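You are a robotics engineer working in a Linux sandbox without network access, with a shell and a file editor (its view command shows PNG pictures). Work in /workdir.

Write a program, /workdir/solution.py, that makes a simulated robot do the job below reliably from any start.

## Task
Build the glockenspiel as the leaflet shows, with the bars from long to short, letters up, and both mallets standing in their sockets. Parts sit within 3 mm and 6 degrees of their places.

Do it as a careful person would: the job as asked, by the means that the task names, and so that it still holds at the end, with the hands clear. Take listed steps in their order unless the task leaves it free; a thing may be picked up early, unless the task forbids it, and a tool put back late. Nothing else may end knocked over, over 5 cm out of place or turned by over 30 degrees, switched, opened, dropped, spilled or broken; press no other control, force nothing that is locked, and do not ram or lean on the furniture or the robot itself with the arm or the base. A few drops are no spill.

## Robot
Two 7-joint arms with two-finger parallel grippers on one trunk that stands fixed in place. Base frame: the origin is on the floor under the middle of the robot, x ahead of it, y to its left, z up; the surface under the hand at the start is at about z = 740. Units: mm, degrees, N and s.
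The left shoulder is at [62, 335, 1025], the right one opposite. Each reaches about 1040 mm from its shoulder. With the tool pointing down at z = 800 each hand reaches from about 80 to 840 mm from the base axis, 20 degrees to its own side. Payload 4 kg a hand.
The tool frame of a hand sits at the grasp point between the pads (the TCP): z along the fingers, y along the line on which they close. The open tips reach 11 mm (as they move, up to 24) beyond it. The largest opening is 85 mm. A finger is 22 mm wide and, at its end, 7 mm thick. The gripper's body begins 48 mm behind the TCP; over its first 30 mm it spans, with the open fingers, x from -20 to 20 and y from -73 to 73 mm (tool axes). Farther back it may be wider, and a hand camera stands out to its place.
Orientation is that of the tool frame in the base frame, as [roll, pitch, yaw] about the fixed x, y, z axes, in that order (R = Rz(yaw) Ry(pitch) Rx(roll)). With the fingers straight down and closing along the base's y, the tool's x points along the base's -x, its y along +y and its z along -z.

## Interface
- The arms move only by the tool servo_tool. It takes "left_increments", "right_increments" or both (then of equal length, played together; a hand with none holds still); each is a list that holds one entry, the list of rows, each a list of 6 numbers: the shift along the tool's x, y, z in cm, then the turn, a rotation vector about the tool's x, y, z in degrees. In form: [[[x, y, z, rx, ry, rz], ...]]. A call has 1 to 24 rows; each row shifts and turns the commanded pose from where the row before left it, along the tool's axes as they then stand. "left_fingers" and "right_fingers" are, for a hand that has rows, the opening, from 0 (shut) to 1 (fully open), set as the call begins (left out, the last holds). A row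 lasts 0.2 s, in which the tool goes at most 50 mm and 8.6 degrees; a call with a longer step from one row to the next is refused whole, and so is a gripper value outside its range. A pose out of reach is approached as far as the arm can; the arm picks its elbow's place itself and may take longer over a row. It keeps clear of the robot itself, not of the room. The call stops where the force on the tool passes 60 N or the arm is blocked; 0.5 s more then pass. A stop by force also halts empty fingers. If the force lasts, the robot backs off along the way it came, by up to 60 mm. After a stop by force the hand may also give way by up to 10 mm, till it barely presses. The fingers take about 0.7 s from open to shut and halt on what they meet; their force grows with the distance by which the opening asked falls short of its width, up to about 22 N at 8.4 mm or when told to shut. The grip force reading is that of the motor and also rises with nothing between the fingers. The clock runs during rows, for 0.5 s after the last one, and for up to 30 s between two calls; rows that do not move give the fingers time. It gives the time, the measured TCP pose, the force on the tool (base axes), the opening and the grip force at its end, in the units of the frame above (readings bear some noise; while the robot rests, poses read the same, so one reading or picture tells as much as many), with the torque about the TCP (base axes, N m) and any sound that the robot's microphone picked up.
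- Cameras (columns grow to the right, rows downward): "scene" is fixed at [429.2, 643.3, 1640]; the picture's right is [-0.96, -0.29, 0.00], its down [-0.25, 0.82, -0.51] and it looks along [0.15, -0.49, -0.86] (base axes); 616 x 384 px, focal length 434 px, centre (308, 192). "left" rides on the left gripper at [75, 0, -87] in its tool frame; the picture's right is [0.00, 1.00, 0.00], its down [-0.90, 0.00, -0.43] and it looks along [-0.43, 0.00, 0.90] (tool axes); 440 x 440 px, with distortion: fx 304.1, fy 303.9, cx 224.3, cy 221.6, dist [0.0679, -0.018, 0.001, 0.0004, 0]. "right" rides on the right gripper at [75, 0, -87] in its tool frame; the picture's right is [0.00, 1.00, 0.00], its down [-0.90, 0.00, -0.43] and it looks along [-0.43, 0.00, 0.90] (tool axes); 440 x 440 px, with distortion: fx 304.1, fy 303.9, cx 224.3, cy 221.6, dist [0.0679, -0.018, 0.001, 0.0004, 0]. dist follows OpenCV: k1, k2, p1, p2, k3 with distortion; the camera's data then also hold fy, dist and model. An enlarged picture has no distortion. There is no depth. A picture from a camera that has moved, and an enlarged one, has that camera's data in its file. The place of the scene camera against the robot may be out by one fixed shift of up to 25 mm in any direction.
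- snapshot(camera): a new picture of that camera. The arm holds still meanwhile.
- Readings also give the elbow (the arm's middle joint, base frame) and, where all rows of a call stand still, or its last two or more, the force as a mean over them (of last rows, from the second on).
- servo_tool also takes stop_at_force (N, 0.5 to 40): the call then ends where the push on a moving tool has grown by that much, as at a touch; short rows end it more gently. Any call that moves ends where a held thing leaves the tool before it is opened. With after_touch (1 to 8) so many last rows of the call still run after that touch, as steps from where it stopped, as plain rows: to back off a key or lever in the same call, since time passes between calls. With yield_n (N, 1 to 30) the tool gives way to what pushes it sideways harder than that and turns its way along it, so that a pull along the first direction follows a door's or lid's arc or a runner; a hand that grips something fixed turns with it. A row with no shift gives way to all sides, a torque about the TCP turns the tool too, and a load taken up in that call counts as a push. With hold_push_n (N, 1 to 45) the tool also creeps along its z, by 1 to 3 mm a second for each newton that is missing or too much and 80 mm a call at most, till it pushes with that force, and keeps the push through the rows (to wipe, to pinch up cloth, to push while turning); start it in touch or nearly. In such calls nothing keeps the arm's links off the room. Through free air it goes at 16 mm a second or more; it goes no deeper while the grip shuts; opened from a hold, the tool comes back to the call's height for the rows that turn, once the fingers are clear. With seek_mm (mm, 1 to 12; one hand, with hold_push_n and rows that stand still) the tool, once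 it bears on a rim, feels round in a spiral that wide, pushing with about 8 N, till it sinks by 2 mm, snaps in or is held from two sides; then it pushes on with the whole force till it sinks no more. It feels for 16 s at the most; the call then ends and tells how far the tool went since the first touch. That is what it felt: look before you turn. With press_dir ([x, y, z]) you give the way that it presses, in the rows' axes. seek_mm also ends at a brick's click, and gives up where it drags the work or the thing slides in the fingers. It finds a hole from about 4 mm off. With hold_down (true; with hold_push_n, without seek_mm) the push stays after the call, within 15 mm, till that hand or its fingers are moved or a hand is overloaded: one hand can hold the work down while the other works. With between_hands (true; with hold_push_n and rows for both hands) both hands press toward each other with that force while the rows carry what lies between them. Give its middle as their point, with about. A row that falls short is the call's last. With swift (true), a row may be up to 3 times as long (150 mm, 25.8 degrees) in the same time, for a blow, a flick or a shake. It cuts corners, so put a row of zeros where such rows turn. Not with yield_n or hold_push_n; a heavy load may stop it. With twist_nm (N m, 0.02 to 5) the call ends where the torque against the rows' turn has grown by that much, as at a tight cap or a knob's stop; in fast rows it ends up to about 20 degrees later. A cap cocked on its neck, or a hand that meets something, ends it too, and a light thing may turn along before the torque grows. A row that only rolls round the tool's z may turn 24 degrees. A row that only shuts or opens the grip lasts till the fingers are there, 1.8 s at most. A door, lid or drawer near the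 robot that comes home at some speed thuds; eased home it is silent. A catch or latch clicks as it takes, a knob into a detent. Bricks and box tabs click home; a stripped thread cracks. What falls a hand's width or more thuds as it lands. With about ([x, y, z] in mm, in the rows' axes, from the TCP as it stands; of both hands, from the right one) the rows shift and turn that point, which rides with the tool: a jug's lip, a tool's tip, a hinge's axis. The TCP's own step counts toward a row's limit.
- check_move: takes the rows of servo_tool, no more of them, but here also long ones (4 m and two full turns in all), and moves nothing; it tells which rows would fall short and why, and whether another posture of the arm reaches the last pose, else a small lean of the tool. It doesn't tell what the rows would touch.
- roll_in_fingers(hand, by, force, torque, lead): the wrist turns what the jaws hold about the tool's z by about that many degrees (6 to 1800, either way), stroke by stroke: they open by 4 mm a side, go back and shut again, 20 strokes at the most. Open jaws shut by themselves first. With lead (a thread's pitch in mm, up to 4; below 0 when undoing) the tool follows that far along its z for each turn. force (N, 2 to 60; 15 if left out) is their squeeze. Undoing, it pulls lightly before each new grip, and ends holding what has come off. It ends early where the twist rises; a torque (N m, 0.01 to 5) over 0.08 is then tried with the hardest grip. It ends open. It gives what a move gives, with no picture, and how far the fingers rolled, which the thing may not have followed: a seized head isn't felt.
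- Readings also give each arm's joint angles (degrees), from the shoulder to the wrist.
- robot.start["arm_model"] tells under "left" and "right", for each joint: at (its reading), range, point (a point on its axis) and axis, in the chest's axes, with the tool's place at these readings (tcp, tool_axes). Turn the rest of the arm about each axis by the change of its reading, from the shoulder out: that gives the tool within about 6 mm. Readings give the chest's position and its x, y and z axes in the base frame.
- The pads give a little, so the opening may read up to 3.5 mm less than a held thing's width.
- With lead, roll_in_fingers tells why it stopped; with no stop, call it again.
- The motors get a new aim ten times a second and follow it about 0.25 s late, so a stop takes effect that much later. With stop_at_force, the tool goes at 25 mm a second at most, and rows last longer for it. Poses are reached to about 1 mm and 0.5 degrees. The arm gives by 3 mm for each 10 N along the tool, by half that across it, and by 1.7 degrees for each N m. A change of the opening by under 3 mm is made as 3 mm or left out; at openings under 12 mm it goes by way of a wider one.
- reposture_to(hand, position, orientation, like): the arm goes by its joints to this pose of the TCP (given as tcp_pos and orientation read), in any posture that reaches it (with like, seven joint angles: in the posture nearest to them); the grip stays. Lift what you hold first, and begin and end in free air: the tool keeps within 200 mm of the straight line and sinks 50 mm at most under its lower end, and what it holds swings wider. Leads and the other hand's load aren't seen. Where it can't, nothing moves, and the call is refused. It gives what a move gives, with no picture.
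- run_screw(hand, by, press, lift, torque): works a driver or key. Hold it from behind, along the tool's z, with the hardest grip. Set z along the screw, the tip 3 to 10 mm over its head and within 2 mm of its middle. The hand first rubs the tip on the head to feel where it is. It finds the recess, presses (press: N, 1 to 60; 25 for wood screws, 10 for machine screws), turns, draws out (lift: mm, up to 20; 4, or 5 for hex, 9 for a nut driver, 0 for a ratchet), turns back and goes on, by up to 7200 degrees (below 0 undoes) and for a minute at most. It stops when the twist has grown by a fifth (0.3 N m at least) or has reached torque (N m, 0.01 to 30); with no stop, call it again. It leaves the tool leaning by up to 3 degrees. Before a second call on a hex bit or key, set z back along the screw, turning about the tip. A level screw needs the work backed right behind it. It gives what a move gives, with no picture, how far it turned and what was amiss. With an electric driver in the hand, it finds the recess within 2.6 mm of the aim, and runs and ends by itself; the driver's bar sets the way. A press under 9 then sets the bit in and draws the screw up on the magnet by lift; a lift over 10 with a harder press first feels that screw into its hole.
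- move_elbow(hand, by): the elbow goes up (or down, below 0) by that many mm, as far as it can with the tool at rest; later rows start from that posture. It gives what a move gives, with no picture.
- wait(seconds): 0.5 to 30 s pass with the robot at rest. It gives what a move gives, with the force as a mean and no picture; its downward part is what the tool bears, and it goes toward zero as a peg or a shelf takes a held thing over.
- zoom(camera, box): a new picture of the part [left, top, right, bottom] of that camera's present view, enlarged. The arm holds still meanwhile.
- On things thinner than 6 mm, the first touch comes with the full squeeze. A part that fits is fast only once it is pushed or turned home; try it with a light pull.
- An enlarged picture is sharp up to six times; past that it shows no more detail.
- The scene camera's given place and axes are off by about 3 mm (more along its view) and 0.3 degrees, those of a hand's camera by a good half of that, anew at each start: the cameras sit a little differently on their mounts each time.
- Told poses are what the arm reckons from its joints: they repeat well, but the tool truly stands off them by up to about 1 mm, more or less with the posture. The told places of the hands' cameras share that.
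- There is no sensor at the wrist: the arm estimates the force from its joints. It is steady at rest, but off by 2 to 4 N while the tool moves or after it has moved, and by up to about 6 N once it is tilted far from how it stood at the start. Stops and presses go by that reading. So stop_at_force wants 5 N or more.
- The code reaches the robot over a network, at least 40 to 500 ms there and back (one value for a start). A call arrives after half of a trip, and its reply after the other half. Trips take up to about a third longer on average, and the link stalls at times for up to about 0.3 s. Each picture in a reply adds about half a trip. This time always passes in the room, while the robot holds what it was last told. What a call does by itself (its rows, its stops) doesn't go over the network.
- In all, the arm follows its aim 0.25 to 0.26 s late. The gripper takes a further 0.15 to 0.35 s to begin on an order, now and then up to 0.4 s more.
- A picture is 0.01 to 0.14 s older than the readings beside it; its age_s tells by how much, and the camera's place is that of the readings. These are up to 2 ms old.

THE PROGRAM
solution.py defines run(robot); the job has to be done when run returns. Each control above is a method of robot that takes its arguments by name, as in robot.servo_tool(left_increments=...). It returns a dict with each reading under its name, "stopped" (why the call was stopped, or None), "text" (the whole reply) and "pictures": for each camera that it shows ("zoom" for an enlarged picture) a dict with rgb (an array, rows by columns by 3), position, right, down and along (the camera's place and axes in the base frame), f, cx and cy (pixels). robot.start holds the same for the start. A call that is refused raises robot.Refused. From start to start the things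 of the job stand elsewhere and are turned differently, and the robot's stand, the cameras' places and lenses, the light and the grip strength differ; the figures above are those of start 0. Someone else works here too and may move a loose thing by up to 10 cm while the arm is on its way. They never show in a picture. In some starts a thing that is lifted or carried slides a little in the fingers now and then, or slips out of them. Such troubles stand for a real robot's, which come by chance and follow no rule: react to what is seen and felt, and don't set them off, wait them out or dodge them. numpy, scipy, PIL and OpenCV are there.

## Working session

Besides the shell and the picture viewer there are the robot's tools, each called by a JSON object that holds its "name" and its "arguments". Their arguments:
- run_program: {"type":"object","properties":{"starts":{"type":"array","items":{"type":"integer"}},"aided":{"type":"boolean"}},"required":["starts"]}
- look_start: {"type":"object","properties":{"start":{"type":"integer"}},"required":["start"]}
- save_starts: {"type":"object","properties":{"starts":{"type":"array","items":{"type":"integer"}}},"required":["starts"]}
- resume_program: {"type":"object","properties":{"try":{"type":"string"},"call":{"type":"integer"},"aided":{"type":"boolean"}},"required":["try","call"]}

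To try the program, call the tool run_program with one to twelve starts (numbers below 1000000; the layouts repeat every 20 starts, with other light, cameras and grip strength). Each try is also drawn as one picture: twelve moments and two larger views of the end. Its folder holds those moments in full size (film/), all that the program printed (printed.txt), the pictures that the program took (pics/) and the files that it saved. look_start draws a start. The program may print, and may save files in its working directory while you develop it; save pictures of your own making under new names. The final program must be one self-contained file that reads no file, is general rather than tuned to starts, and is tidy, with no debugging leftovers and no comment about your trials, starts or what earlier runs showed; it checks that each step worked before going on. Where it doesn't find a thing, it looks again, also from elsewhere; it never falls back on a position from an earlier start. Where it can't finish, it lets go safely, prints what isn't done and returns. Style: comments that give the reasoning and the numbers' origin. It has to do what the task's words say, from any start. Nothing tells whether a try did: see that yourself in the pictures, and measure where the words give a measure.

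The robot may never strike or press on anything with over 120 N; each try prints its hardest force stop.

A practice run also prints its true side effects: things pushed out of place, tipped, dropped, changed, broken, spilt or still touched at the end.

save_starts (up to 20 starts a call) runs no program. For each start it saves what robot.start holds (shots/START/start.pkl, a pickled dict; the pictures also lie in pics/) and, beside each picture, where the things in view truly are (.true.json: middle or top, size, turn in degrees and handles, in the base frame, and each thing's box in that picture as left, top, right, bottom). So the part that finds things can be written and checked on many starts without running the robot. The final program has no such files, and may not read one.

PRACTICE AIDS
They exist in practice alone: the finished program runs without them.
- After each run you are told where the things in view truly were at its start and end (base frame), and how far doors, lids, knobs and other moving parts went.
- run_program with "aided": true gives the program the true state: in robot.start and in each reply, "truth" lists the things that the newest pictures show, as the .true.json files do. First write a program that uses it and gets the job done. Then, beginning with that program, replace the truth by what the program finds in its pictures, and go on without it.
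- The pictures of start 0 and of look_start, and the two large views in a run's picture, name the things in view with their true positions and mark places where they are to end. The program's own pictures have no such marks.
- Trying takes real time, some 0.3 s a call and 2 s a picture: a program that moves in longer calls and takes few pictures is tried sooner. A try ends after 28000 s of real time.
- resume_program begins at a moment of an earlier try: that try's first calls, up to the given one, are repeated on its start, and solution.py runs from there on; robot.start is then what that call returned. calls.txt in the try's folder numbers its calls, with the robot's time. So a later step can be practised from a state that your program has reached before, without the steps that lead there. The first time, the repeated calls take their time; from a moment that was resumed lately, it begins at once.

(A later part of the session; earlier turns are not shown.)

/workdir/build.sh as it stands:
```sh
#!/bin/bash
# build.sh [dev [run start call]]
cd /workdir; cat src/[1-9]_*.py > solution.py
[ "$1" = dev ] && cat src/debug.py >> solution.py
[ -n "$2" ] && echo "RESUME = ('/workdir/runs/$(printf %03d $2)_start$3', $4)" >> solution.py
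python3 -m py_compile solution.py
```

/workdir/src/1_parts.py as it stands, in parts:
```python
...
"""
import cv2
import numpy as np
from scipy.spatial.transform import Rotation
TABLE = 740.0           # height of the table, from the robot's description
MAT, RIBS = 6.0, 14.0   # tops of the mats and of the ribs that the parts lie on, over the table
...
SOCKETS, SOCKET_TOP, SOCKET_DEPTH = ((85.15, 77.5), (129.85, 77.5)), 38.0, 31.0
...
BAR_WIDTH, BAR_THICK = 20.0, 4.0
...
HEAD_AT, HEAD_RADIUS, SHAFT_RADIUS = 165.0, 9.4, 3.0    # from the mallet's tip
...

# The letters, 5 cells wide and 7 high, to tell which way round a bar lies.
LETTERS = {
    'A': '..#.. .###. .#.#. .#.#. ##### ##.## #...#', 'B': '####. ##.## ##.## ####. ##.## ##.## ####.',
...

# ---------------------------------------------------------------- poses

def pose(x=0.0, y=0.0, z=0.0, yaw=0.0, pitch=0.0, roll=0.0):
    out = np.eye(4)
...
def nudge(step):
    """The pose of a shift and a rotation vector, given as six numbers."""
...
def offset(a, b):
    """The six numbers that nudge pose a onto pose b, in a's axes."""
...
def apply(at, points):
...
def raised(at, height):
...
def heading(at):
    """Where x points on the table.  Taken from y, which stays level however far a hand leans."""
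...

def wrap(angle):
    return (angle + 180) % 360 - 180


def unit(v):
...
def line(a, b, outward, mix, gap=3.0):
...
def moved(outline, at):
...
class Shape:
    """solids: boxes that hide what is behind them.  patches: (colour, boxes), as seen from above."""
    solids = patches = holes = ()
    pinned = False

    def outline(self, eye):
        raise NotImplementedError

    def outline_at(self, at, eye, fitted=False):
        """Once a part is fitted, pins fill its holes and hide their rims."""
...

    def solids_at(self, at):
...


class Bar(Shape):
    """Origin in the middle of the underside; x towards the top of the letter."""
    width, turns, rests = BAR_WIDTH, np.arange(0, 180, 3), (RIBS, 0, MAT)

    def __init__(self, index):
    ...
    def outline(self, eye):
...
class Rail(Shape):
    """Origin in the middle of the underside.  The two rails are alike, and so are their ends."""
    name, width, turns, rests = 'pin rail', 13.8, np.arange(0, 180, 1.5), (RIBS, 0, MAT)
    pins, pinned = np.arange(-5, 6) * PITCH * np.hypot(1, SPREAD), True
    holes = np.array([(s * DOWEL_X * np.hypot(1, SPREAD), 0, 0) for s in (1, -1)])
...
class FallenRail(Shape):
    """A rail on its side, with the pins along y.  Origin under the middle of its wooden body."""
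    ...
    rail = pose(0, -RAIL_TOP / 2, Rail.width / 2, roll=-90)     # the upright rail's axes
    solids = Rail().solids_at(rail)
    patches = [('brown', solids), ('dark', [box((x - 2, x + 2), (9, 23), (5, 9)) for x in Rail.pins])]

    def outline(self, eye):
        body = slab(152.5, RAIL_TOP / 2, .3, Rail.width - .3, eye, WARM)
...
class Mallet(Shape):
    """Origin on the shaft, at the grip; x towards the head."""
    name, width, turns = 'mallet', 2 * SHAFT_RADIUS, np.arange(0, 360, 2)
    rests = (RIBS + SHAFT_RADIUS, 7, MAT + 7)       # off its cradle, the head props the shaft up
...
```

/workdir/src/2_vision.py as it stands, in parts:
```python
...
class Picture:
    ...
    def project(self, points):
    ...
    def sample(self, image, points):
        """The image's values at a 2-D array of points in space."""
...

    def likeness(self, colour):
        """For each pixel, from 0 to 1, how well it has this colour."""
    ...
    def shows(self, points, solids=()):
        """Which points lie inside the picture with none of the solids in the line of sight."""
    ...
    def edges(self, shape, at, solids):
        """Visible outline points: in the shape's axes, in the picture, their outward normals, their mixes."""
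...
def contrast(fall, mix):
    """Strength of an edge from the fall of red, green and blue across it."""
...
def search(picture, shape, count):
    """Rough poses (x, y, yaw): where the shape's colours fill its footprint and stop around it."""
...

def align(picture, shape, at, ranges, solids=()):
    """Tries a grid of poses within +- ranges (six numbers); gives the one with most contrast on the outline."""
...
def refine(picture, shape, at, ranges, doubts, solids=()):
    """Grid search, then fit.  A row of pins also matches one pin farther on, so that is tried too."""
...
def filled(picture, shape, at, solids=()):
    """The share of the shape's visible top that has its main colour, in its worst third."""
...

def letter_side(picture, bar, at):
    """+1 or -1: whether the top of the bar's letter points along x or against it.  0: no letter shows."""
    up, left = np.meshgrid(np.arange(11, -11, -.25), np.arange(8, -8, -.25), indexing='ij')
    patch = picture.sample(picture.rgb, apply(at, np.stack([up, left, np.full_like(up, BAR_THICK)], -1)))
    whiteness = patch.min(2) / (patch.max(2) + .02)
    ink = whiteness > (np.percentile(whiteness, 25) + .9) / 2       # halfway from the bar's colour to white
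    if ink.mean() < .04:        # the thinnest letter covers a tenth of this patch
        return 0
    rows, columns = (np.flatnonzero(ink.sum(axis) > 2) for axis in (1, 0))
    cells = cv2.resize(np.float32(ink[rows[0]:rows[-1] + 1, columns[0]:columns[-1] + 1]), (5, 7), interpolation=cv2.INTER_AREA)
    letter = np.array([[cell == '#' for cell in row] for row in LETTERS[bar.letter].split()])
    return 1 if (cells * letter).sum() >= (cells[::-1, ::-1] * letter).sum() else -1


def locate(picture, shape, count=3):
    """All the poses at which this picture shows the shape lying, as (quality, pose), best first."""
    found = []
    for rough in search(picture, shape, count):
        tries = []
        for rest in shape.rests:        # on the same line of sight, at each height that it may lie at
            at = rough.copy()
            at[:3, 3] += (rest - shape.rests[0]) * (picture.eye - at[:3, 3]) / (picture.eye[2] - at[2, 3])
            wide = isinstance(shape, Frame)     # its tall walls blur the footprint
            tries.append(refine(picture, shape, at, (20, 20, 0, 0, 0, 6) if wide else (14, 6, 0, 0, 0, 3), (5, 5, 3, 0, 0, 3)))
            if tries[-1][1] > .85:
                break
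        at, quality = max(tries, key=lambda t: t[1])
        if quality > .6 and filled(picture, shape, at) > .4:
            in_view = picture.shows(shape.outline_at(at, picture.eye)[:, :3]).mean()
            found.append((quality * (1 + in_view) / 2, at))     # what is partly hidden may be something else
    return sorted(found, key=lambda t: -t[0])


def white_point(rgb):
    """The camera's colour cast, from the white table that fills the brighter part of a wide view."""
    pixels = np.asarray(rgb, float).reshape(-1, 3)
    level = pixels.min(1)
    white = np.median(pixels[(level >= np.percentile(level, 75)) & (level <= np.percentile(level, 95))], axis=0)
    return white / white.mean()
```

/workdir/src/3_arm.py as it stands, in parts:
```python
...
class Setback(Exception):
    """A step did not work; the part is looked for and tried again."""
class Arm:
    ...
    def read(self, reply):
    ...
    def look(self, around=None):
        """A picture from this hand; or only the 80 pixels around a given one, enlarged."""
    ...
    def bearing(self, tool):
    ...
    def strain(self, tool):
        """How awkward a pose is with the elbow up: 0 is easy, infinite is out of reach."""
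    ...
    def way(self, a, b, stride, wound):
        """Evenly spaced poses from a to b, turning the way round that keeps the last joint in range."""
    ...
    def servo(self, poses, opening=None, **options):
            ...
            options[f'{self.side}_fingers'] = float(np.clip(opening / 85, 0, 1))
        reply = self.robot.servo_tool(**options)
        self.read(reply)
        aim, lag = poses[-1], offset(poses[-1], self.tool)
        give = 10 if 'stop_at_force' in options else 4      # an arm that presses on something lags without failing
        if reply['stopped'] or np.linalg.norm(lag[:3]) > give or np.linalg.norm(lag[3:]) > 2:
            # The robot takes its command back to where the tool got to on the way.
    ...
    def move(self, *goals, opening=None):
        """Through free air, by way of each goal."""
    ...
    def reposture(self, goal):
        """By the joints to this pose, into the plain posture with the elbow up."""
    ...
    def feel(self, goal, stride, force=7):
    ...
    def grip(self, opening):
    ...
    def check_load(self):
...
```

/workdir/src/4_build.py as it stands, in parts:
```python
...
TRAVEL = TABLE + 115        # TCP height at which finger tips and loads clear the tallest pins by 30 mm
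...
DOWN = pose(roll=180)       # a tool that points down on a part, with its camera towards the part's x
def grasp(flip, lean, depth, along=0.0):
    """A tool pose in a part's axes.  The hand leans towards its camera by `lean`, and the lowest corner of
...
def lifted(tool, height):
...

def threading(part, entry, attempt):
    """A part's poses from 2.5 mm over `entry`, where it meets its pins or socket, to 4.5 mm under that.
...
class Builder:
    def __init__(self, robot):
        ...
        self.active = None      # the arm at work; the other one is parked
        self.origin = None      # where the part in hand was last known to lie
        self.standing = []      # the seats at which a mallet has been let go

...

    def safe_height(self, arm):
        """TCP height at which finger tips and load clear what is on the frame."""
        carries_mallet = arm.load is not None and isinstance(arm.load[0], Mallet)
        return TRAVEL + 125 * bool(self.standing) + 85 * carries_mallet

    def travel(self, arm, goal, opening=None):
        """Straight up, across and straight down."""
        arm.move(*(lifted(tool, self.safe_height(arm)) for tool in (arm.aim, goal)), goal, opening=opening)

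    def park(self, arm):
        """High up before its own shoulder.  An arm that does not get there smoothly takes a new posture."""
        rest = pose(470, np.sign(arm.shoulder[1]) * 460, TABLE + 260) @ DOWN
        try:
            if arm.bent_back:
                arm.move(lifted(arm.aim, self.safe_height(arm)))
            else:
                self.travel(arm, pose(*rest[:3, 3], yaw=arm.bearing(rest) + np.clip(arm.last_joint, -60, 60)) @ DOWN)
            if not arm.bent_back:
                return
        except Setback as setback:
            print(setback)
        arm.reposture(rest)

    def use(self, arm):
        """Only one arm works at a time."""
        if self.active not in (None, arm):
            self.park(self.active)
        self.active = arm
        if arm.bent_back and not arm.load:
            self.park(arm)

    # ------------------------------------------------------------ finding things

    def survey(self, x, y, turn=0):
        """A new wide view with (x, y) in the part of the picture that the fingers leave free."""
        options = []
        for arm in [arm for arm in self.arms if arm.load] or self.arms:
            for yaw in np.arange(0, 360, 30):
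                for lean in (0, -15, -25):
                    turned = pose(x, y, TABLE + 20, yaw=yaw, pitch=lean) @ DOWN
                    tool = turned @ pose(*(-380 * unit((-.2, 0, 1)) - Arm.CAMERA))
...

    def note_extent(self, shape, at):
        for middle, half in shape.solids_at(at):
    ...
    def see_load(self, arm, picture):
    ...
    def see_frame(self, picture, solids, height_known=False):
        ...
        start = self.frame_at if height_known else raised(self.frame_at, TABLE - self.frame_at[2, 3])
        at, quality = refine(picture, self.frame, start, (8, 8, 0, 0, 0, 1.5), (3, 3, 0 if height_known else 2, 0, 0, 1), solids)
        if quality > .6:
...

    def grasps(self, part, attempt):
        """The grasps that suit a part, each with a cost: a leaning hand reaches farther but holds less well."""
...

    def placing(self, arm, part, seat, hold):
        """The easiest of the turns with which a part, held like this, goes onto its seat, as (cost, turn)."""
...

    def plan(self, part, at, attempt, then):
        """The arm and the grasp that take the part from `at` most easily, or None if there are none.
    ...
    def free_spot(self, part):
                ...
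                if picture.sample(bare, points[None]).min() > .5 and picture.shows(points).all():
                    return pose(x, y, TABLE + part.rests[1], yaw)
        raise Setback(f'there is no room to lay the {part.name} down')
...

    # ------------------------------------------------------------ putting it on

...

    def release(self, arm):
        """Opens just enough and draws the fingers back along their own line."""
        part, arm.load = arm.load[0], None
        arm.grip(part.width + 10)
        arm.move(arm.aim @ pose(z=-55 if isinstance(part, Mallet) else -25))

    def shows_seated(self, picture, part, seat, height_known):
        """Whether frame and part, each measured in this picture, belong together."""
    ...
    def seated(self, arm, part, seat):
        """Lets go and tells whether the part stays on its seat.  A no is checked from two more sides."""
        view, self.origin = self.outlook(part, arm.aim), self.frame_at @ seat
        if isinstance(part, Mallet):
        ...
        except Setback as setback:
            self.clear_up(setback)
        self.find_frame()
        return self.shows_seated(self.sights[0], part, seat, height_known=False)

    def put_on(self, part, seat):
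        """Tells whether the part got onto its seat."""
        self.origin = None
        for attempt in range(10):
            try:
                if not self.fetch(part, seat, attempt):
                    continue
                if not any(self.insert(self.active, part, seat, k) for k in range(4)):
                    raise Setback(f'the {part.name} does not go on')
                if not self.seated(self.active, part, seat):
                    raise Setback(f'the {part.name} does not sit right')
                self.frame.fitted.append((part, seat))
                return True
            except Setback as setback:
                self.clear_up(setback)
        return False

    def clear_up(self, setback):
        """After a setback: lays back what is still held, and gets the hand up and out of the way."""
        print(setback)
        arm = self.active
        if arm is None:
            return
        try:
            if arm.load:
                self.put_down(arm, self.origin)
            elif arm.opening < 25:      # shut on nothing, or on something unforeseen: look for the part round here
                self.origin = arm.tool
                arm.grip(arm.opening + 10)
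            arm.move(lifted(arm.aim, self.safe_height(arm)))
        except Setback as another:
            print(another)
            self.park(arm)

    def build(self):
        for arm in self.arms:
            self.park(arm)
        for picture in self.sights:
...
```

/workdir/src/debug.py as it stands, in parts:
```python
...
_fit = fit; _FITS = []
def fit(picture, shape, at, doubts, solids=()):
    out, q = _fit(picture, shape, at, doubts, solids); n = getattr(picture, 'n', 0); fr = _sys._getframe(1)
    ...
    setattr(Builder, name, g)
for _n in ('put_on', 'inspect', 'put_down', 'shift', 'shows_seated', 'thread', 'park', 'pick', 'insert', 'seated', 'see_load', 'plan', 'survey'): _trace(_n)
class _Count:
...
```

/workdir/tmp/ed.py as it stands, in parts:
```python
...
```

```bash
cd /workdir && cp -r src tmp/src_015
cat > tmp/e1.py <<'EOF'
exec(open('/workdir/tmp/ed.py').read())
between(P,"\n# The letters, 5 cells","\n\n# ---------------------------------------------------------------- poses","")
sub(P,'''def wrap(angle):''','''def levelled(at, flat=False):
    """The pose without its roll, and if `flat` without its slope too."""
    slope = 0 if flat else np.degrees(np.arcsin(-at[2, 0]))
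    return pose(*at[:3, 3], np.degrees(np.arctan2(at[1, 0], at[0, 0])), slope)


def aslant(at):
    return at[2, 2] < np.cos(np.radians(5))     # a mallet on a flat top slopes by 2 degrees


def wrap(angle):''')
sub(P,'''    """solids: boxes that hide what is behind them.  patches: (colour, boxes), as seen from above."""
    solids = patches = holes = ()
    pinned = False
''','''    """solids: boxes that hide what is behind them.  patches: (colour, boxes), as seen from above.
    rests: heights at which the origin may lie, the usual one first.  depth: how far the finger tips
    go under the origin.  landing: its pose as it is let go, relative to the pose that it settles in."""
    solids = patches = holes = ()
    pinned, landing = False, np.eye(4)
''')
sub(P,"    width, turns, rests = BAR_WIDTH, np.arange(0, 180, 3), (RIBS, 0, MAT)\n","    width, depth, turns, rests = BAR_WIDTH, 4.5, np.arange(0, 180, 3), (RIBS, 0, MAT)\n")
sub(P,"    pins, pinned = np.arange(-5, 6)","    depth = -2          # the tips have to stay over the wall that the rail comes to lie on\n    pins, pinned = np.arange(-5, 6)")
sub(P,"    solids = Rail().solids_at(rail)\n","    solids = Rail().solids_at(rail)\n    # Set on the edge of its base, 20 degrees short of upright (it would tip over at 43), it rights itself.\n    landing = pose(0, Rail.width / 2, roll=-20) @ pose(0, -Rail.width / 2) @ np.linalg.inv(rail)\n")
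sub(P,"    name, width, turns = 'mallet', 2 * SHAFT_RADIUS, np.arange(0, 360, 2)","    name, width, depth, turns = 'mallet', 2 * SHAFT_RADIUS, 9.5, np.arange(0, 360, 2)")

sub(V,'''    def likeness(self, colour):''','''    def slid(self, at, height):
        """The pose at another height on the same line of sight."""
        return pose(*(height - at[2, 3]) * (self.eye - at[:3, 3]) / (self.eye[2] - at[2, 3])) @ at

    def likeness(self, colour):''')
between(V,"def align(","def fit(",'''def stepped(at, steps, points):
    """Where a shape's points come to lie for each of many steps (rows of six numbers) from a pose."""
    turns = at[:3, :3] @ Rotation.from_rotvec(steps[:, 3:], degrees=True).as_matrix()
    return points @ turns.transpose(0, 2, 1) + apply(at, steps[:, :3])[:, None]


def edge_scores(picture, shape, at, steps, solids=()):
    """For each step from the pose, from 0 to 1, how much contrast there is on the outline."""
    points, _, normal, mix = picture.edges(shape, at, solids)
    if len(points) < 10:
        return np.zeros(len(steps))
    keep = slice(None, None, len(points) // 200 + 1)
    uv = picture.project(stepped(at, steps, points[keep])).astype(np.float32)
    soft = cv2.GaussianBlur(picture.rgb, (0, 0), 1.3)
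    inner, outer = (cv2.remap(soft, uv + np.float32(s * normal[keep]), None, cv2.INTER_LINEAR, borderMode=cv2.BORDER_REPLICATE)
                    for s in (-1.5, 1.5))
    return np.tanh(np.maximum(contrast(inner - outer, mix[keep]), 0) / .08).mean(1)     # no strong edge outvotes the rest


def colour_scores(picture, shape, at, steps):
    """For each step from the pose, how well the shape's colours reach up to its rim and stop there."""
    along, ends = np.linspace(-1, 1, 12), np.linspace(-.7, .7, 4)
    kinds = [np.array([(x, y, 1) for x in along for y in (-1, 1)]), np.array([(x, y, 1) for x in (-1, 1) for y in ends])]
    score = np.zeros(len(steps))
    for colour, boxes in shape.patches:
        layer = cv2.GaussianBlur(picture.likeness(colour), (0, 0), 1.5)
        for rim in kinds:       # sides and ends count alike
            inner, outer = (np.vstack([apply(middle, rim * (half + (grow, grow, 0))) for middle, half in boxes]) for grow in (-2, 3))
            seen = picture.shows(apply(at, outer))
            if seen.any():
                score += (picture.sample(layer, stepped(at, steps, inner[seen]))
                          - picture.sample(layer, stepped(at, steps, outer[seen]))).mean(1)
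    return score / (2 * len(shape.patches))


def align(picture, shape, at, ranges, solids=()):
    """Tries a grid of poses within +- ranges (six numbers); gives the one with most contrast on the outline."""
    points, uv, _, _ = picture.edges(shape, at, solids)
    if len(points) < 10:
        return at
    axes = []
    for k, span in enumerate(ranges):       # steps that move the outline by about two pixels
        speed = np.percentile(np.linalg.norm(picture.project(apply(at @ nudge(np.eye(6)[k]), points)) - uv, axis=1), 80)
        axes.append(np.linspace(-span, span, 2 * min(int(np.ceil(span * speed / 2)), 14) + 1))
    steps = np.stack(np.meshgrid(*axes), -1).reshape(-1, 6)
    return at @ nudge(steps[edge_scores(picture, shape, at, steps, solids).argmax()])


''')
between(V,"def letter_side(","def white_point(",'''def letter_side(picture, bar, at):
    """+1 or -1: whether the top of the bar's letter points along x or against it.  0: no letter shows."""
    up, left = np.meshgrid(np.arange(9, -9, -.25), np.arange(8, -8, -.25), indexing='ij')
    patch = picture.sample(picture.rgb, apply(at, np.stack([up, left, np.full_like(up, BAR_THICK)], -1)))
    # White strokes show best in the channel that the bar lacks.  Whatever is wider than 6 mm is glare.
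    ink = cv2.morphologyEx(cv2.GaussianBlur(patch.min(2), (0, 0), 1), cv2.MORPH_TOPHAT, np.ones((25, 25)))
    drawn = cv2.putText(np.zeros((80, 80), np.uint8), bar.letter, (15, 60), cv2.FONT_HERSHEY_SIMPLEX, 2, 255, 9)
    x, y, width, height = cv2.boundingRect(drawn)
    letter = cv2.resize(np.float32(drawn[y:y + height, x:x + width]), (round(47.5 * width / height), 44))     # 11 mm high
    letter = cv2.GaussianBlur(np.pad(letter, 6), (0, 0), 2)
    upright, turned = (cv2.matchTemplate(ink, view, cv2.TM_CCOEFF_NORMED).max() for view in (letter, letter[::-1, ::-1].copy()))
    return 0 if max(upright, turned) < .55 else 1 if upright >= turned else -1


def rating(picture, shape, at, quality):
    """A match's quality, lowered for wrong colours and for what is hidden: that may be something else."""
    in_view = picture.shows(shape.outline_at(at, picture.eye)[:, :3]).mean()
    return quality * (1 + in_view) / 2 * (filled(picture, shape, at) > .4)


def locate(picture, shape, count=3):
    """The poses at which this picture shows the shape lying flat, as (rating, pose)."""
    found = []
    for rough in search(picture, shape, count):
        tries = []
        for rest in shape.rests:
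            ranges = (20, 20, 0, 0, 0, 6) if isinstance(shape, Frame) else (14, 6, 0, 0, 0, 3)  # tall walls blur a footprint
            tries.append(refine(picture, shape, picture.slid(rough, TABLE + rest), ranges, (5, 5, 3, 0, 0, 3)))
            if tries[-1][1] > .85:
                break
        at, quality = max(tries, key=lambda t: t[1])
        found.append((rating(picture, shape, at, quality), at))
    return [(score, at) for score, at in found if score > .5]


def hunt(pictures, shape, count=4):
    """The poses at which two pictures agree on the shape, at any height and slope, as (rating, pose).
    Random poses are drawn along the first picture's line of sight, then again and again round the best ones."""
    found, random = [], np.random.default_rng(0)
    for rough in search(pictures[0], shape, count):
        sight = offset(rough, pictures[0].slid(rough, rough[2, 3] + 1))
        steps = (random.normal(size=(3000, 6)) * (12, 3, 0, 0 if isinstance(shape, Mallet) else 8, 12, 5)
                 + np.outer(random.uniform(0, 70, 3000) - shape.rests[0], sight))       # up to the tops of the pins
        at = rough
        for _ in range(12):
            score = sum(colour_scores(picture, shape, at, steps) + edge_scores(picture, shape, at, steps) for picture in pictures)
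            best = steps[np.argsort(-score)[:60]]
            start, at = at, at @ nudge(best[0])
            best = np.array([offset(at, start @ nudge(step)) for step in best])
            steps = random.multivariate_normal(np.zeros(6), best.T @ best / len(best), 1000)
            steps[0] = 0
        scores = [rating(picture, shape, *fit(picture, shape, at, (1, 1, 1, 1, 1, 1))) for picture in pictures]
        found.append((np.mean(scores) * (min(scores) > .3), at if aslant(at) else levelled(at, flat=True)))
    return found


''')

sub(A,'''        reply = self.robot.servo_tool(**options)
''','''        try:
            reply = self.robot.servo_tool(**options)
        except self.robot.Refused as refusal:
            raise Setback(f'the {self.side} arm refused a move: {refusal}')
''')
EOF
python3 tmp/e1.py && cat > tmp/e2.py <<'EOF'
exec(open('/workdir/tmp/ed.py').read())
sub(B,'''        self.origin = None      # where the part in hand was last known to lie
''','''        self.last_seen = None   # where the part at hand was last known to be
        self.homes = {}         # by name: the place on the ribs that a part was taken from
''')
between(B,"    def safe_height(","    def use(",'''    def safe_height(self, arm):
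        """TCP height at which finger tips and load clear the pins.  A mallet's tip hangs 85 mm lower."""
        return TRAVEL + 85 * (arm.load is not None and isinstance(arm.load[0], Mallet))

    def overhead(self, arm, tool):
        """The tool, lifted to clear the standing mallets too; upright if the wrist cannot lean so far up there."""
        high = lifted(tool, self.safe_height(arm) + 125)
        return high if np.isfinite(arm.strain(high)) else pose(*high[:3, 3], yaw=heading(high)) @ DOWN

    def near_mallets(self, arm, tool):
        """Whether the hand or its load would come within 25 mm of a standing mallet's axis."""
        balls = [*Arm.BULK, (0, 0, 0, 25 + arm.opening / 3)]
        if arm.load:
            balls += [(*apply(arm.load[1], point), HEAD_RADIUS) for point in np.linspace(Mallet.tip, Mallet.head, 8)]
        balls = np.array(balls)
        for seat in self.standing:
            x, y, z = (apply(tool, balls[:, :3]) - apply(self.frame_at @ seat, Mallet.head)).T
            if (np.linalg.norm([x, y, np.maximum(z, 0)], axis=0) < balls[:, 3] + 25).any():
                return True
        return False

    def travel(self, arm, goal, opening=None):
        """Straight up, across and straight down.  No higher than needed, in case the load should slip."""
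        route = [lifted(tool, self.safe_height(arm)) for tool in (arm.aim, goal)]
        if any(self.near_mallets(arm, tool) for tool in arm.way(*route, 15, arm.last_joint)[0]):
            route[1:1] = [self.overhead(arm, tool) for tool in route]
        arm.move(*route, goal, opening=opening)

    def park(self, arm):
        """High up before its own shoulder.  An arm that does not get there smoothly takes a new posture."""
        rest = pose(470, np.sign(arm.shoulder[1]) * 460, TABLE + 260) @ DOWN
        try:
            if arm.bent_back:
                arm.move(self.overhead(arm, arm.aim))
            else:
                self.travel(arm, pose(*rest[:3, 3], yaw=arm.bearing(rest) + np.clip(arm.last_joint, -60, 60)) @ DOWN)
            if not arm.bent_back:
                return
        except Setback as setback:
            print(setback)
        arm.reposture(rest)

''')
between(B,"    def survey(","    def note_extent(",'''    def survey(self, x, y, turn=0, count=1):
        """New wide views with (x, y) in the part of the picture that the fingers leave free.
        A second one is taken 100 mm to the side of the first, to give depth."""
        options = []
        for arm in [arm for arm in self.arms if arm.load] or self.arms:
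            for yaw, lean, side in product(range(0, 360, 30), (0, -15, -25), (100, -100)):
                tool = pose(x, y, TABLE + 20, yaw, lean) @ DOWN @ pose(*(-380 * unit((-.2, 0, 1)) - Arm.CAMERA))
                tools = [tool, tool @ pose(y=side)][:count]
                cost = self.cost(arm, *tools) + abs(abs(wrap(yaw)) - turn) / 30 - lean / 25 + (arm is not self.active)
                options.append((cost, arm, tools))
        cost, arm, tools = min(options, key=lambda option: option[0])
        if np.isinf(cost):
            return []
        self.use(arm)
        pictures = []
        for tool in tools:
            self.travel(arm, tool, opening=None if arm.load else 85)
            pictures.append(arm.look())
        self.sights.insert(0, pictures[0])
        return pictures

    def spot(self, groups, shapes):
        """The best match in these single pictures or pairs, as (shape, pose).  What has been taken away since, or
        put on the frame, is left out; from a wrong height or one pin farther on it would still match."""
        best = .55, None
        for shape, pictures in product(shapes, groups):
            picture = pictures[0]
            taken = picture.stale + [self.frame_at @ seat for part, seat in self.frame.fitted if part.name == shape.name]
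            for score, at in locate(picture, shape) if len(pictures) == 1 else hunt(pictures, shape):
                apart = [np.abs(offset(other, picture.slid(at, other[2, 3]))) for other in taken]
                if score > best[0] and not any(x < 30 and y < 9 for x, y, *_ in apart):
                    turned = isinstance(shape, Bar) and letter_side(picture, shape, at) < 0
                    best = score, (shape, at @ pose(yaw=180 * turned))
            if best[0] > .8:
                break
        return best[1]

    def find(self, shapes, near=None):
        """Goes through the wide views at hand, then takes new ones: round the place where the thing
        was last known to be, and all over the table, from two sides."""
        places = [(x, y) for y in (-300, 0, 330) for x in (480, 640, 330)]
        if near is None:
            if found := self.spot([[picture] for picture in self.sights], shapes):
                return found
            places.sort(key=lambda place: np.hypot(place[0] - 560, place[1] / 4))
            views = []
        else:
            places.sort(key=lambda place: np.linalg.norm(place - near[:2, 3]))
            views = [(*near[:2, 3], turn) for turn in (0, 90)]
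        for view in views + [(*place, turn) for turn in (0, 90) for place in places]:
            pictures = self.survey(*view, count=1 if shapes[0] is self.frame else 2)    # a part may have fallen on something
            if found := pictures and self.spot([pictures], shapes):
                return found
        raise Setback(f'the {shapes[0].name} is not to be seen')

    def find_frame(self):
        _, self.frame_at = self.find([self.frame], self.frame_at)
        self.note_extent(self.frame, self.frame_at)

''')
sub(B,'''        at, quality = refine(picture, self.frame, start, (8''','''        solids = [(middle, half + 1.5) for middle, half in solids]      # edges right beside a part are blurred by it
        at, quality = refine(picture, self.frame, start, (8''')
between(B,"    def grasps(","    def placing(",'''    def grasps(self, part, along=0.0):
        """The grasps that suit a part, each with a cost: a leaning hand reaches farther but holds less well."""
        if isinstance(part, FallenRail):    # round the middle pin, 2 mm clear of the felt and 1 mm of the table
            return [(grasp(90, lean, -1, 8 + 2 + 11 + lean / 6), abs(lean - 10) / 10) for lean in (20, 10, 0)]
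        return [(grasp(flip, lean, part.depth, along), abs(lean) / (6 if isinstance(part, Rail) else 10) + (lean > 0))
                for flip in (0, 180) for lean in (0, -10, -20, -28, -35, 10, 20)]

    def seating_grasps(self, part, along):
        if isinstance(part, Mallet):        # leaning towards the head, the hand still slopes down once it is upright
            return [(grasp(0, lean, part.depth, along), abs(lean - 25) / 10) for lean in (25, 15, 5)]
        return self.grasps(part, along if isinstance(part, Rail) else 0)    # at a bar, the fingers go between the pins

''')
between(B,"    def plan(","    # ------------------------------------------------------------ putting it on",'''    def laying(self, arm, hold, places):
        """The easiest of these places to lay a part down at, as (cost, place).  The first ones are preferred."""
        options = [(self.cost(arm, place @ hold) + rank / 10, place) for rank, place in enumerate(places)]
        return min(options, key=lambda option: option[0], default=(np.inf, None))

    def plan(self, part, at, grasps, then):
        """The arm and the grasp that take the part from `at` most easily, or None if there are none.
        then(arm, grasp) is the cost of what follows."""
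        best, choice = np.inf, None
        for arm, (hold, cost) in product(self.arms, grasps):
            cost += self.cost(arm, at @ hold, self.hover(part, at @ hold)) + .5 * (arm is not self.active)
            if cost < best and (cost := cost + then(arm, hold)) < best:
                best, choice = cost, (arm, hold)
        return choice

    # ------------------------------------------------------------ taking a part

    def inspect(self, arm, part, at, hold):
        """Looks from just above whether the part still lies there.  Gives its exact pose, and the picture."""
        self.use(arm)
        for sight in self.sights:
            sight.stale.append(at)
        self.travel(arm, self.hover(part, levelled(at) @ hold), opening=part.width + (9 if isinstance(part, FallenRail) else 14))
        picture = arm.look()
        tilt = 0 if on_ribs(part, at) else 4
        seen, quality = refine(picture, part, at, (9, 9, 0, 0, 0, 3), (4, 4, 4, tilt, tilt, 2))
        if quality < (.55 if tilt else .7):     # what lies among other things has a less clean outline
            raise Setback(f'the {part.name} no longer lies where it was seen')
        too_high = seen[2, 3] - TABLE - part.rests[0]
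        if not tilt and abs(too_high) < 3.5:    # on the ribs its height is known
            if isinstance(part, Mallet):        # too slim to show its distance well
                seen, _ = fit(picture, part, raised(seen, -too_high), (4, 4, 0, 0, 0, 2))
            else:                               # the difference is the camera's
                arm.mount += arm.tool[:3, :3].T @ (0, 0, -too_high)
                picture.eye -= (0, 0, too_high)
                seen = raised(seen, -too_high)
        return seen, picture

    def seize(self, arm, part, at, hold):
        """Comes in square to the part, by feel, and shuts the fingers on it."""
        start, slow, goal = (at @ pose(z=height) @ hold for height in (32, 10, 0))
        arm.move(start)
        if arm.feel(slow, 4) or arm.feel(goal, 1.5):
            if (arm.tool - goal)[:3, 3] @ at[:3, 2] > part.reserve:
                raise Setback(f'something is in the way of the fingers at the {part.name}')
            arm.move(pose(*1.5 * at[:3, 2]) @ arm.aim)      # the tips go out by a millimetre as they shut
        arm.grip(0)
        if abs(arm.opening - part.width) > 1.5:             # a pin is 2.2 mm thinner than a mallet
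            raise Setback(f'the fingers missed the {part.name}')
        # The flat pads have centred and squared the part.
        off = offset(np.eye(4), np.linalg.inv(arm.tool) @ goal)
        arm.load = part, nudge(off * (1, 0, 1, 0, 1, 0)) @ np.linalg.inv(hold)

    def pick(self, arm, part, at, hold):
        self.seize(arm, part, levelled(at), hold)
        arm.move(raised(arm.aim, 45))
        if not isinstance(part, FallenRail):
            self.see_load(arm, arm.look())
        if isinstance(part, (Rail, Bar)) and not aslant(at):
            sideways = arm.load[1][1, 3]        # what the camera sees off centre is its own error
            arm.mount[1] -= sideways
            arm.load = part, pose(y=-sideways) @ arm.load[1]

    def release(self, arm):
        """Opens just enough and draws the fingers back along their own line."""
        part, arm.load = arm.load[0], None
        arm.grip(part.width + 10)
        arm.move(arm.aim @ pose(z=-55 if isinstance(part, Mallet) else -25))

    # ------------------------------------------------------------ putting right what lies badly

    def free_spots(self, part):
        """A few poses on bare table, with room for the fingers, near to where both arms reach best."""
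        ends = [middle[0, 3] + s * half[0] for middle, half in part.solids for s in (1, -1)]
        room = np.array([(x, y, 0) for x in np.arange(min(ends) - 12, max(ends) + 16, 4) for y in range(-40, 41, 4)
                         if abs(y) < 20 or abs(x) < 45])
        spots = sorted(product(range(340, 680, 15), range(-210, 211, 15), range(-90, 90, 15)),
                       key=lambda spot: np.hypot(spot[0] - 440, spot[1]) + abs(spot[2]) / 3)
        free = []
        for picture in self.survey(self.frame_at[0, 3] - 40, 0):
            _, saturation, brightness = cv2.split(picture.hsv)
            bare = np.float32((saturation < .15) & (brightness > .65 * np.percentile(brightness, 85)))     # white, or in light shade
            for x, y, yaw in spots:
                points = apply(pose(x, y, TABLE, yaw), room)
                if len(free) < 12 and picture.sample(bare, points[None]).min() > .5 and picture.shows(points).all():
                    free += [pose(x, y, TABLE + part.table_rest, yaw + turn) for turn in (0, 180)]
        return free

    def places(self, part):
        """Lists of poses to lay a part down at: first back on its ribs, where the fingers get a deep hold."""
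        if part.name in self.homes:
            yield [self.homes[part.name] @ pose(yaw=turn) for turn in (0, 180)]
            del self.homes[part.name]       # out of reach
        yield self.free_spots(part)

    def lay_down(self, arm, lists):
        """Lays the held part down, by feel, at a place from the first list that has one within reach."""
        part, held = arm.load
        hold = part.landing @ np.linalg.inv(held)
        for places in lists:
            cost, place = self.laying(arm, hold, places)
            if np.isfinite(cost):
                self.travel(arm, raised(place @ hold, 32))
                arm.feel(raised(place @ hold, 8), 4) or arm.feel(raised(place @ hold, -1.5), 1.2)
                arm.check_load()
                self.last_seen = place
                return self.release(arm)
        raise Setback(f'there is no room to lay the {part.name} down')

    def shift(self, shape, at, along, lists):
        """Moves a part to a better place, to be taken anew there."""
        for places in lists:
            choice = self.plan(shape, levelled(at), self.grasps(shape, along),
                               lambda arm, hold: self.laying(arm, shape.landing @ hold, places)[0])
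            if choice:
                arm, hold = choice
                self.pick(arm, shape, self.inspect(arm, shape, at, hold)[0], hold)
                return self.lay_down(arm, [places])
        raise Setback(f'the {shape.name} is out of reach')

    def turn_over(self, bar, at):
        """A bar that lies on its face goes from hand to hand: one takes it near an end and holds it upright,
        and the other takes it from the front.  Tells whether one of the arms could reach it for that."""
        choice = self.plan(bar, at, [(grasp(flip, 0, bar.depth, -31), 0) for flip in (0, 180)], lambda arm, hold: 0)
        if not choice:
            return False
        giver, hold = choice
        taker, = (arm for arm in self.arms if arm is not giver)
        self.pick(giver, bar, self.inspect(giver, bar, at, hold)[0], hold)
        # Both hands lie 5 degrees short of level, with the cameras up, and their bodies 55 mm over the pins.
        self.travel(giver, pose(460, 0, TABLE + 170, yaw=-90 * np.sign(giver.shoulder[1]), pitch=-85) @ DOWN)
        front = self.see_load(giver, giver.look()) @ pose(z=BAR_THICK, roll=180)
        front = front @ pose(yaw=180 * (front[2, 0] < 0))
        hold = grasp(0, 10, bar.depth)
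        try:
            self.travel(taker, front @ pose(z=140) @ hold, opening=bar.width + 14)
            taker.move(front @ pose(z=65) @ hold)
            picture = taker.look()
            front, quality = refine(picture, bar, front, (6, 6, 0, 0, 0, 3), (4, 4, 4, 0, 1, 1))
            side = letter_side(picture, bar, front)
            if quality < .6 or not side:
                raise Setback(f'the front of the {bar.name} does not show')
            self.seize(taker, bar, front, hold)
            taker.load, self.active = (bar, taker.load[1] @ pose(yaw=90 - 90 * side)), taker
            self.release(giver)
        finally:
            idle = giver if self.active is taker else taker
            idle.move(idle.aim @ pose(z=-100), opening=bar.width + 14)
            self.park(idle)
        return True

    def fetch(self, part, seat, along):
        """Finds the part and takes it in a grasp that also suits its seat.  Tells whether it is in hand: a part
        that lies badly is first laid down better."""
        shape, at = self.find([part, FallenRail()] if isinstance(part, Rail) else [part], self.last_seen)
        self.note_extent(shape, at)
        self.last_seen = at
        if shape is part and on_ribs(part, at):
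            self.homes.setdefault(part.name, raised(at, TABLE + part.rests[0] - at[2, 3]))
        elif shape is not part or aslant(at) or part.name in self.homes:
            self.shift(shape, at, along, self.places(part))
            return False
        for _ in range(2):          # the close look may show the letter the other way round
            choice = self.plan(part, at, self.seating_grasps(part, along), lambda arm, hold: self.placing(arm, part, seat, hold)[0])
            if not choice:
                break
            arm, hold = choice
            at, picture = self.inspect(arm, part, at, hold)
            side = letter_side(picture, part, at) if isinstance(part, Bar) else 1
            if side > 0:
                self.pick(arm, part, at, hold)
                return True
            if side == 0:
                if self.turn_over(part, at):
                    return True
                break
            at = at @ pose(yaw=180)
        self.homes.pop(part.name, None)     # no arm reaches both it and its seat, so it goes to the middle of the table
        self.shift(part, at, along, self.places(part))
        return False

''')
between(B,"    def release(self, arm):\n        \"\"\"Opens just enough and draws the fingers back along their own line.\"\"\"\n        part, arm.load = arm.load[0], None\n        arm.grip(part.width + 10)\n        arm.move(arm.aim @ pose(z=-55 if isinstance(part, Mallet) else -25))\n\n    def shows_seated","    def shows_seated","")
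sub(B,"view, self.origin = self.outlook","view, self.last_seen = self.outlook")
between(B,"    def put_on(","    def build(",'''    def put_on(self, part, seat):
        """Tells whether the part got onto its seat."""
        self.last_seen = None
        for attempt in range(14):
            try:
                # If two tries have failed, a rib or a pin may be in the way of the fingers.
                if not (self.active and self.active.load or self.fetch(part, seat, (0, -25, 25)[attempt // 2 % 3])):
                    continue
                if not any(self.insert(self.active, part, seat, k) for k in range(4)):
                    raise Setback(f'the {part.name} does not go on')
                if not self.seated(self.active, part, seat):
                    raise Setback(f'the {part.name} does not sit right')
                self.frame.fitted.append((part, seat))
                return True
            except Setback as setback:
                self.clear_up(part, setback)
        return False

    def clear_up(self, part, setback):
        """After a setback: lays back what is still held, and looks whether the frame has moved."""
        print(setback)
        arm = self.active
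        if arm is None:
            return
        try:
            if arm.load:
                self.lay_down(arm, self.places(part))
            elif arm.opening < 25:      # shut on nothing, or on something unforeseen: look for the part round here
                self.last_seen = arm.tool
                arm.grip(arm.opening + 10)
            if found := self.spot([[picture] for picture in self.survey(*self.frame_at[:2, 3])], [self.frame]):
                self.frame_at = found[1]
        except Setback as another:
            print(another)
            self.park(arm)

''')
sub(B,"            self.clear_up(setback)\n        self.find_frame()","            print(setback)\n        self.find_frame()")
sub(B,'''def threading(''','''def on_ribs(part, at):
    return not aslant(at) and abs(at[2, 3] - TABLE - part.rests[0]) < 4.5 and not isinstance(part, FallenRail)


def threading(''')
sub(B,"> part.reserve:","> 7:")
sub(B,"part.table_rest","part.rests[1]")
sub(P,"import cv2\n","from itertools import product\n\nimport cv2\n")
sub(D,"'put_down', 'shift'","'lay_down', 'turn_over', 'find', 'shift'")
EOF
python3 tmp/e2.py && sed -n '/def build/,$p' src/4_build.py
```

```text
    def build(self):
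        for arm in self.arms:
            self.park(arm)
        for picture in self.sights:
            for shape in (Rail(), Bar(0), Bar(4), Bar(6)):
                for _, at in locate(picture, shape, 2):
                    self.note_extent(shape, at)
        self.find_frame()
        # The mallets lie on the right.  The socket that is farther from there comes first, to stay out of the way.
        sockets = sorted((pose(x, y, SOCKET_TOP - SOCKET_DEPTH - Mallet.tip[0], pitch=-90) for x, y in SOCKETS),
                         key=lambda seat: -np.linalg.norm((self.frame_at @ seat)[:2, 3] - (400, -400)))
        steps = ([(Rail(), seat) for seat in Rail.seats] + [(Bar(k), Bar(k).seat) for k in range(11)]
                 + [(Mallet(), seat) for seat in sockets])
        for part, seat in steps[len(self.frame.fitted):]:
            if not self.put_on(part, seat):
                break
        if self.active:
            self.park(self.active)
        left = [part.name for part, _ in steps[len(self.frame.fitted):]]
        print('Not put on: ' + ', '.join(left) if left else 'The glockenspiel is built.')


def run(robot):
    Builder(robot).build()
```

```bash
cd /workdir && cat > tmp/e3.py <<'EOF'
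exec(open('/workdir/tmp/ed.py').read())
sub(B,'''                # If two tries have failed, a rib or a pin may be in the way of the fingers.
                if not (self.active and self.active.load or self.fetch(part, seat, (0, -25, 25)[attempt // 2 % 3])):
''','''                if self.active and self.active.load:
                    raise Setback(f'the {part.name} is still in hand')
                # Where tries have failed, a rib or a pin may be in the way of the fingers, so they move along.
                if not self.fetch(part, seat, (0, 0, 0, -25, 25)[attempt % 5]):
''')
sub(B,'''            print(another)
            self.park(arm)
''','''            print(another)
            self.homes.pop(part.name, None)
            self.park(arm)
''')
between(B,"    def build(","def run(",'''    def withdraw(self):
        """Sets down what is still held, by feel and right where it is, and takes the hand away."""
        arm = self.active
        if arm.load:
            try:
                arm.feel(raised(arm.aim, TABLE + 25 - arm.aim[2, 3]), 4)
                self.release(arm)
            except Setback as setback:
                print(setback)
        self.park(arm)

    def build(self):
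        for arm in self.arms:
            self.park(arm)
        for picture, shape in product(self.sights, (Rail(), Bar(0), Bar(4), Bar(6))):     # the rails and the back row
            for _, at in locate(picture, shape, 2):
                self.note_extent(shape, at)
        try:
            self.find_frame()
        except Setback as setback:
            print(f'Nothing is built: {setback}')
            return
        # The mallets lie on the right.  The socket that is farther from there comes first, to stay out of the way.
        sockets = sorted((pose(x, y, SOCKET_TOP - SOCKET_DEPTH - Mallet.tip[0], pitch=-90) for x, y in SOCKETS),
                         key=lambda seat: -np.linalg.norm((self.frame_at @ seat)[:2, 3] - (400, -400)))
        steps = ([(Rail(), seat) for seat in Rail.seats] + [(Bar(k), Bar(k).seat) for k in range(11)]
                 + [(Mallet(), seat) for seat in sockets])
        for part, seat in steps[len(self.frame.fitted):]:
            if not self.put_on(part, seat):
                break
        left = [part.name for part, _ in steps[len(self.frame.fitted):]]
        print('Not put on: ' + ', '.join(left) if left else 'The glockenspiel is built.')


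''')
sub(B,'''    Builder(robot).build()''','''    builder = Builder(robot)
    builder.build()
    if builder.active:
        builder.withdraw()''')
EOF
python3 tmp/e3.py && ./build.sh dev && cat > tmp/t6.py <<'EOF'
# t6.py run/start shape n1 n2 : hunt on a pair
import sys
exec(open('/workdir/tmp/ov.py').read().split("if __name__")[0])
d=rundir(sys.argv[1]);sh=eval(sys.argv[2]);ps=[getpic(d,int(n)) for n in sys.argv[3:5]]
def _p(T): return '[%.1f %.1f %.1f|%.1f %.1f %.1f]' % (*T[:3, 3], *Rotation.from_matrix(T[:3, :3]).as_euler('xyz', degrees=True))
t=time.time();r=hunt(ps,sh);print(sys.argv[1:],'%.1fs'%(time.time()-t),['%.2f %s'%(q,_p(a)) for q,a in r])
r.sort(key=lambda t:-t[0])
cv2.imwrite('tmp/a.png',np.hstack([overlay(p,[(sh,a) for q,a in r[:1]],1.5) for p in ps]))
EOF
python3 tmp/t6.py 15/14 'FallenRail()' 9 8; python3 tmp/t6.py 15/14 'Mallet()' 9 8;  python3 tmp/t6.py 15/14 'Bar(2)' 8 9; python3 tmp/t6.py 15/14 'Rail()' 13 14; python3 tmp/t6.py 15/14 'Bar(7)' 10 11; python3 tmp/t6.py 15/14 'Bar(0)' 10 11; python3 tmp/t6.py 15/14 'FallenRail()' 16 9
```

```text
['15/14', 'FallenRail()', '9', '8'] 5.5s ['0.00 [630.7 -216.9 735.2|9.5 0.2 3.5]', '0.00 [520.0 -40.5 721.9|34.4 14.2 16.3]', '0.00 [637.8 -154.4 976.5|-22.1 46.4 122.0]', '0.00 [448.6 -39.6 844.0|28.9 15.9 -8.5]']
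['15/14', 'Mallet()', '9', '8'] 4.1s ['0.77 [646.5 -457.8 750.9|0.0 0.0 2.4]', '0.83 [643.5 -408.5 763.3|0.0 0.0 4.7]', '0.00 [646.0 -427.0 760.8|-0.1 5.2 19.0]', '0.00 [772.3 -407.2 775.0|-0.1 9.6 176.8]']
['15/14', 'Bar(2)', '8', '9'] 2.5s ['1.00 [540.2 -262.6 751.8|0.0 0.0 3.9]', '1.00 [540.3 -262.6 752.0|0.0 0.0 3.9]', '0.00 [525.5 -266.9 787.4|19.3 -43.7 -1.2]', '0.00 [601.4 -254.7 733.4|6.1 22.0 9.7]']
['15/14', 'Rail()', '13', '14'] 3.3s ['0.46 [612.4 -36.2 814.0|-6.6 -31.6 11.2]', '0.74 [631.9 -38.2 768.0|0.0 0.0 7.5]', '0.00 [599.3 201.9 777.2|-60.3 19.6 166.5]', '0.00 [433.2 210.7 758.7|30.3 -7.8 -177.2]']
['15/14', 'Bar(7)', '10', '11'] 2.5s ['1.00 [520.2 215.5 749.8|-11.3 -0.0 -0.1]', '1.00 [520.2 215.5 749.8|-11.5 -0.1 -0.1]', '1.00 [520.3 215.5 749.9|-12.6 0.1 -0.1]', '0.55 [532.5 223.9 778.7|23.7 40.5 -165.4]']
['15/14', 'Bar(0)', '10', '11'] 1.6s ['0.62 [515.7 205.8 718.6|-19.9 -31.5 10.3]', '0.00 [527.1 228.5 793.6|-25.3 52.3 -22.8]']
['15/14', 'FallenRail()', '16', '9'] 7.0s ['0.00 [632.3 -219.2 727.1|41.7 -5.7 -176.0]', '0.00 [628.9 -35.6 730.9|33.2 8.5 10.5]', '0.00 [641.1 -74.8 815.3|-0.6 -15.4 -0.3]', '0.00 [612.2 37.5 731.7|-22.1 -15.7 -155.7]']
```

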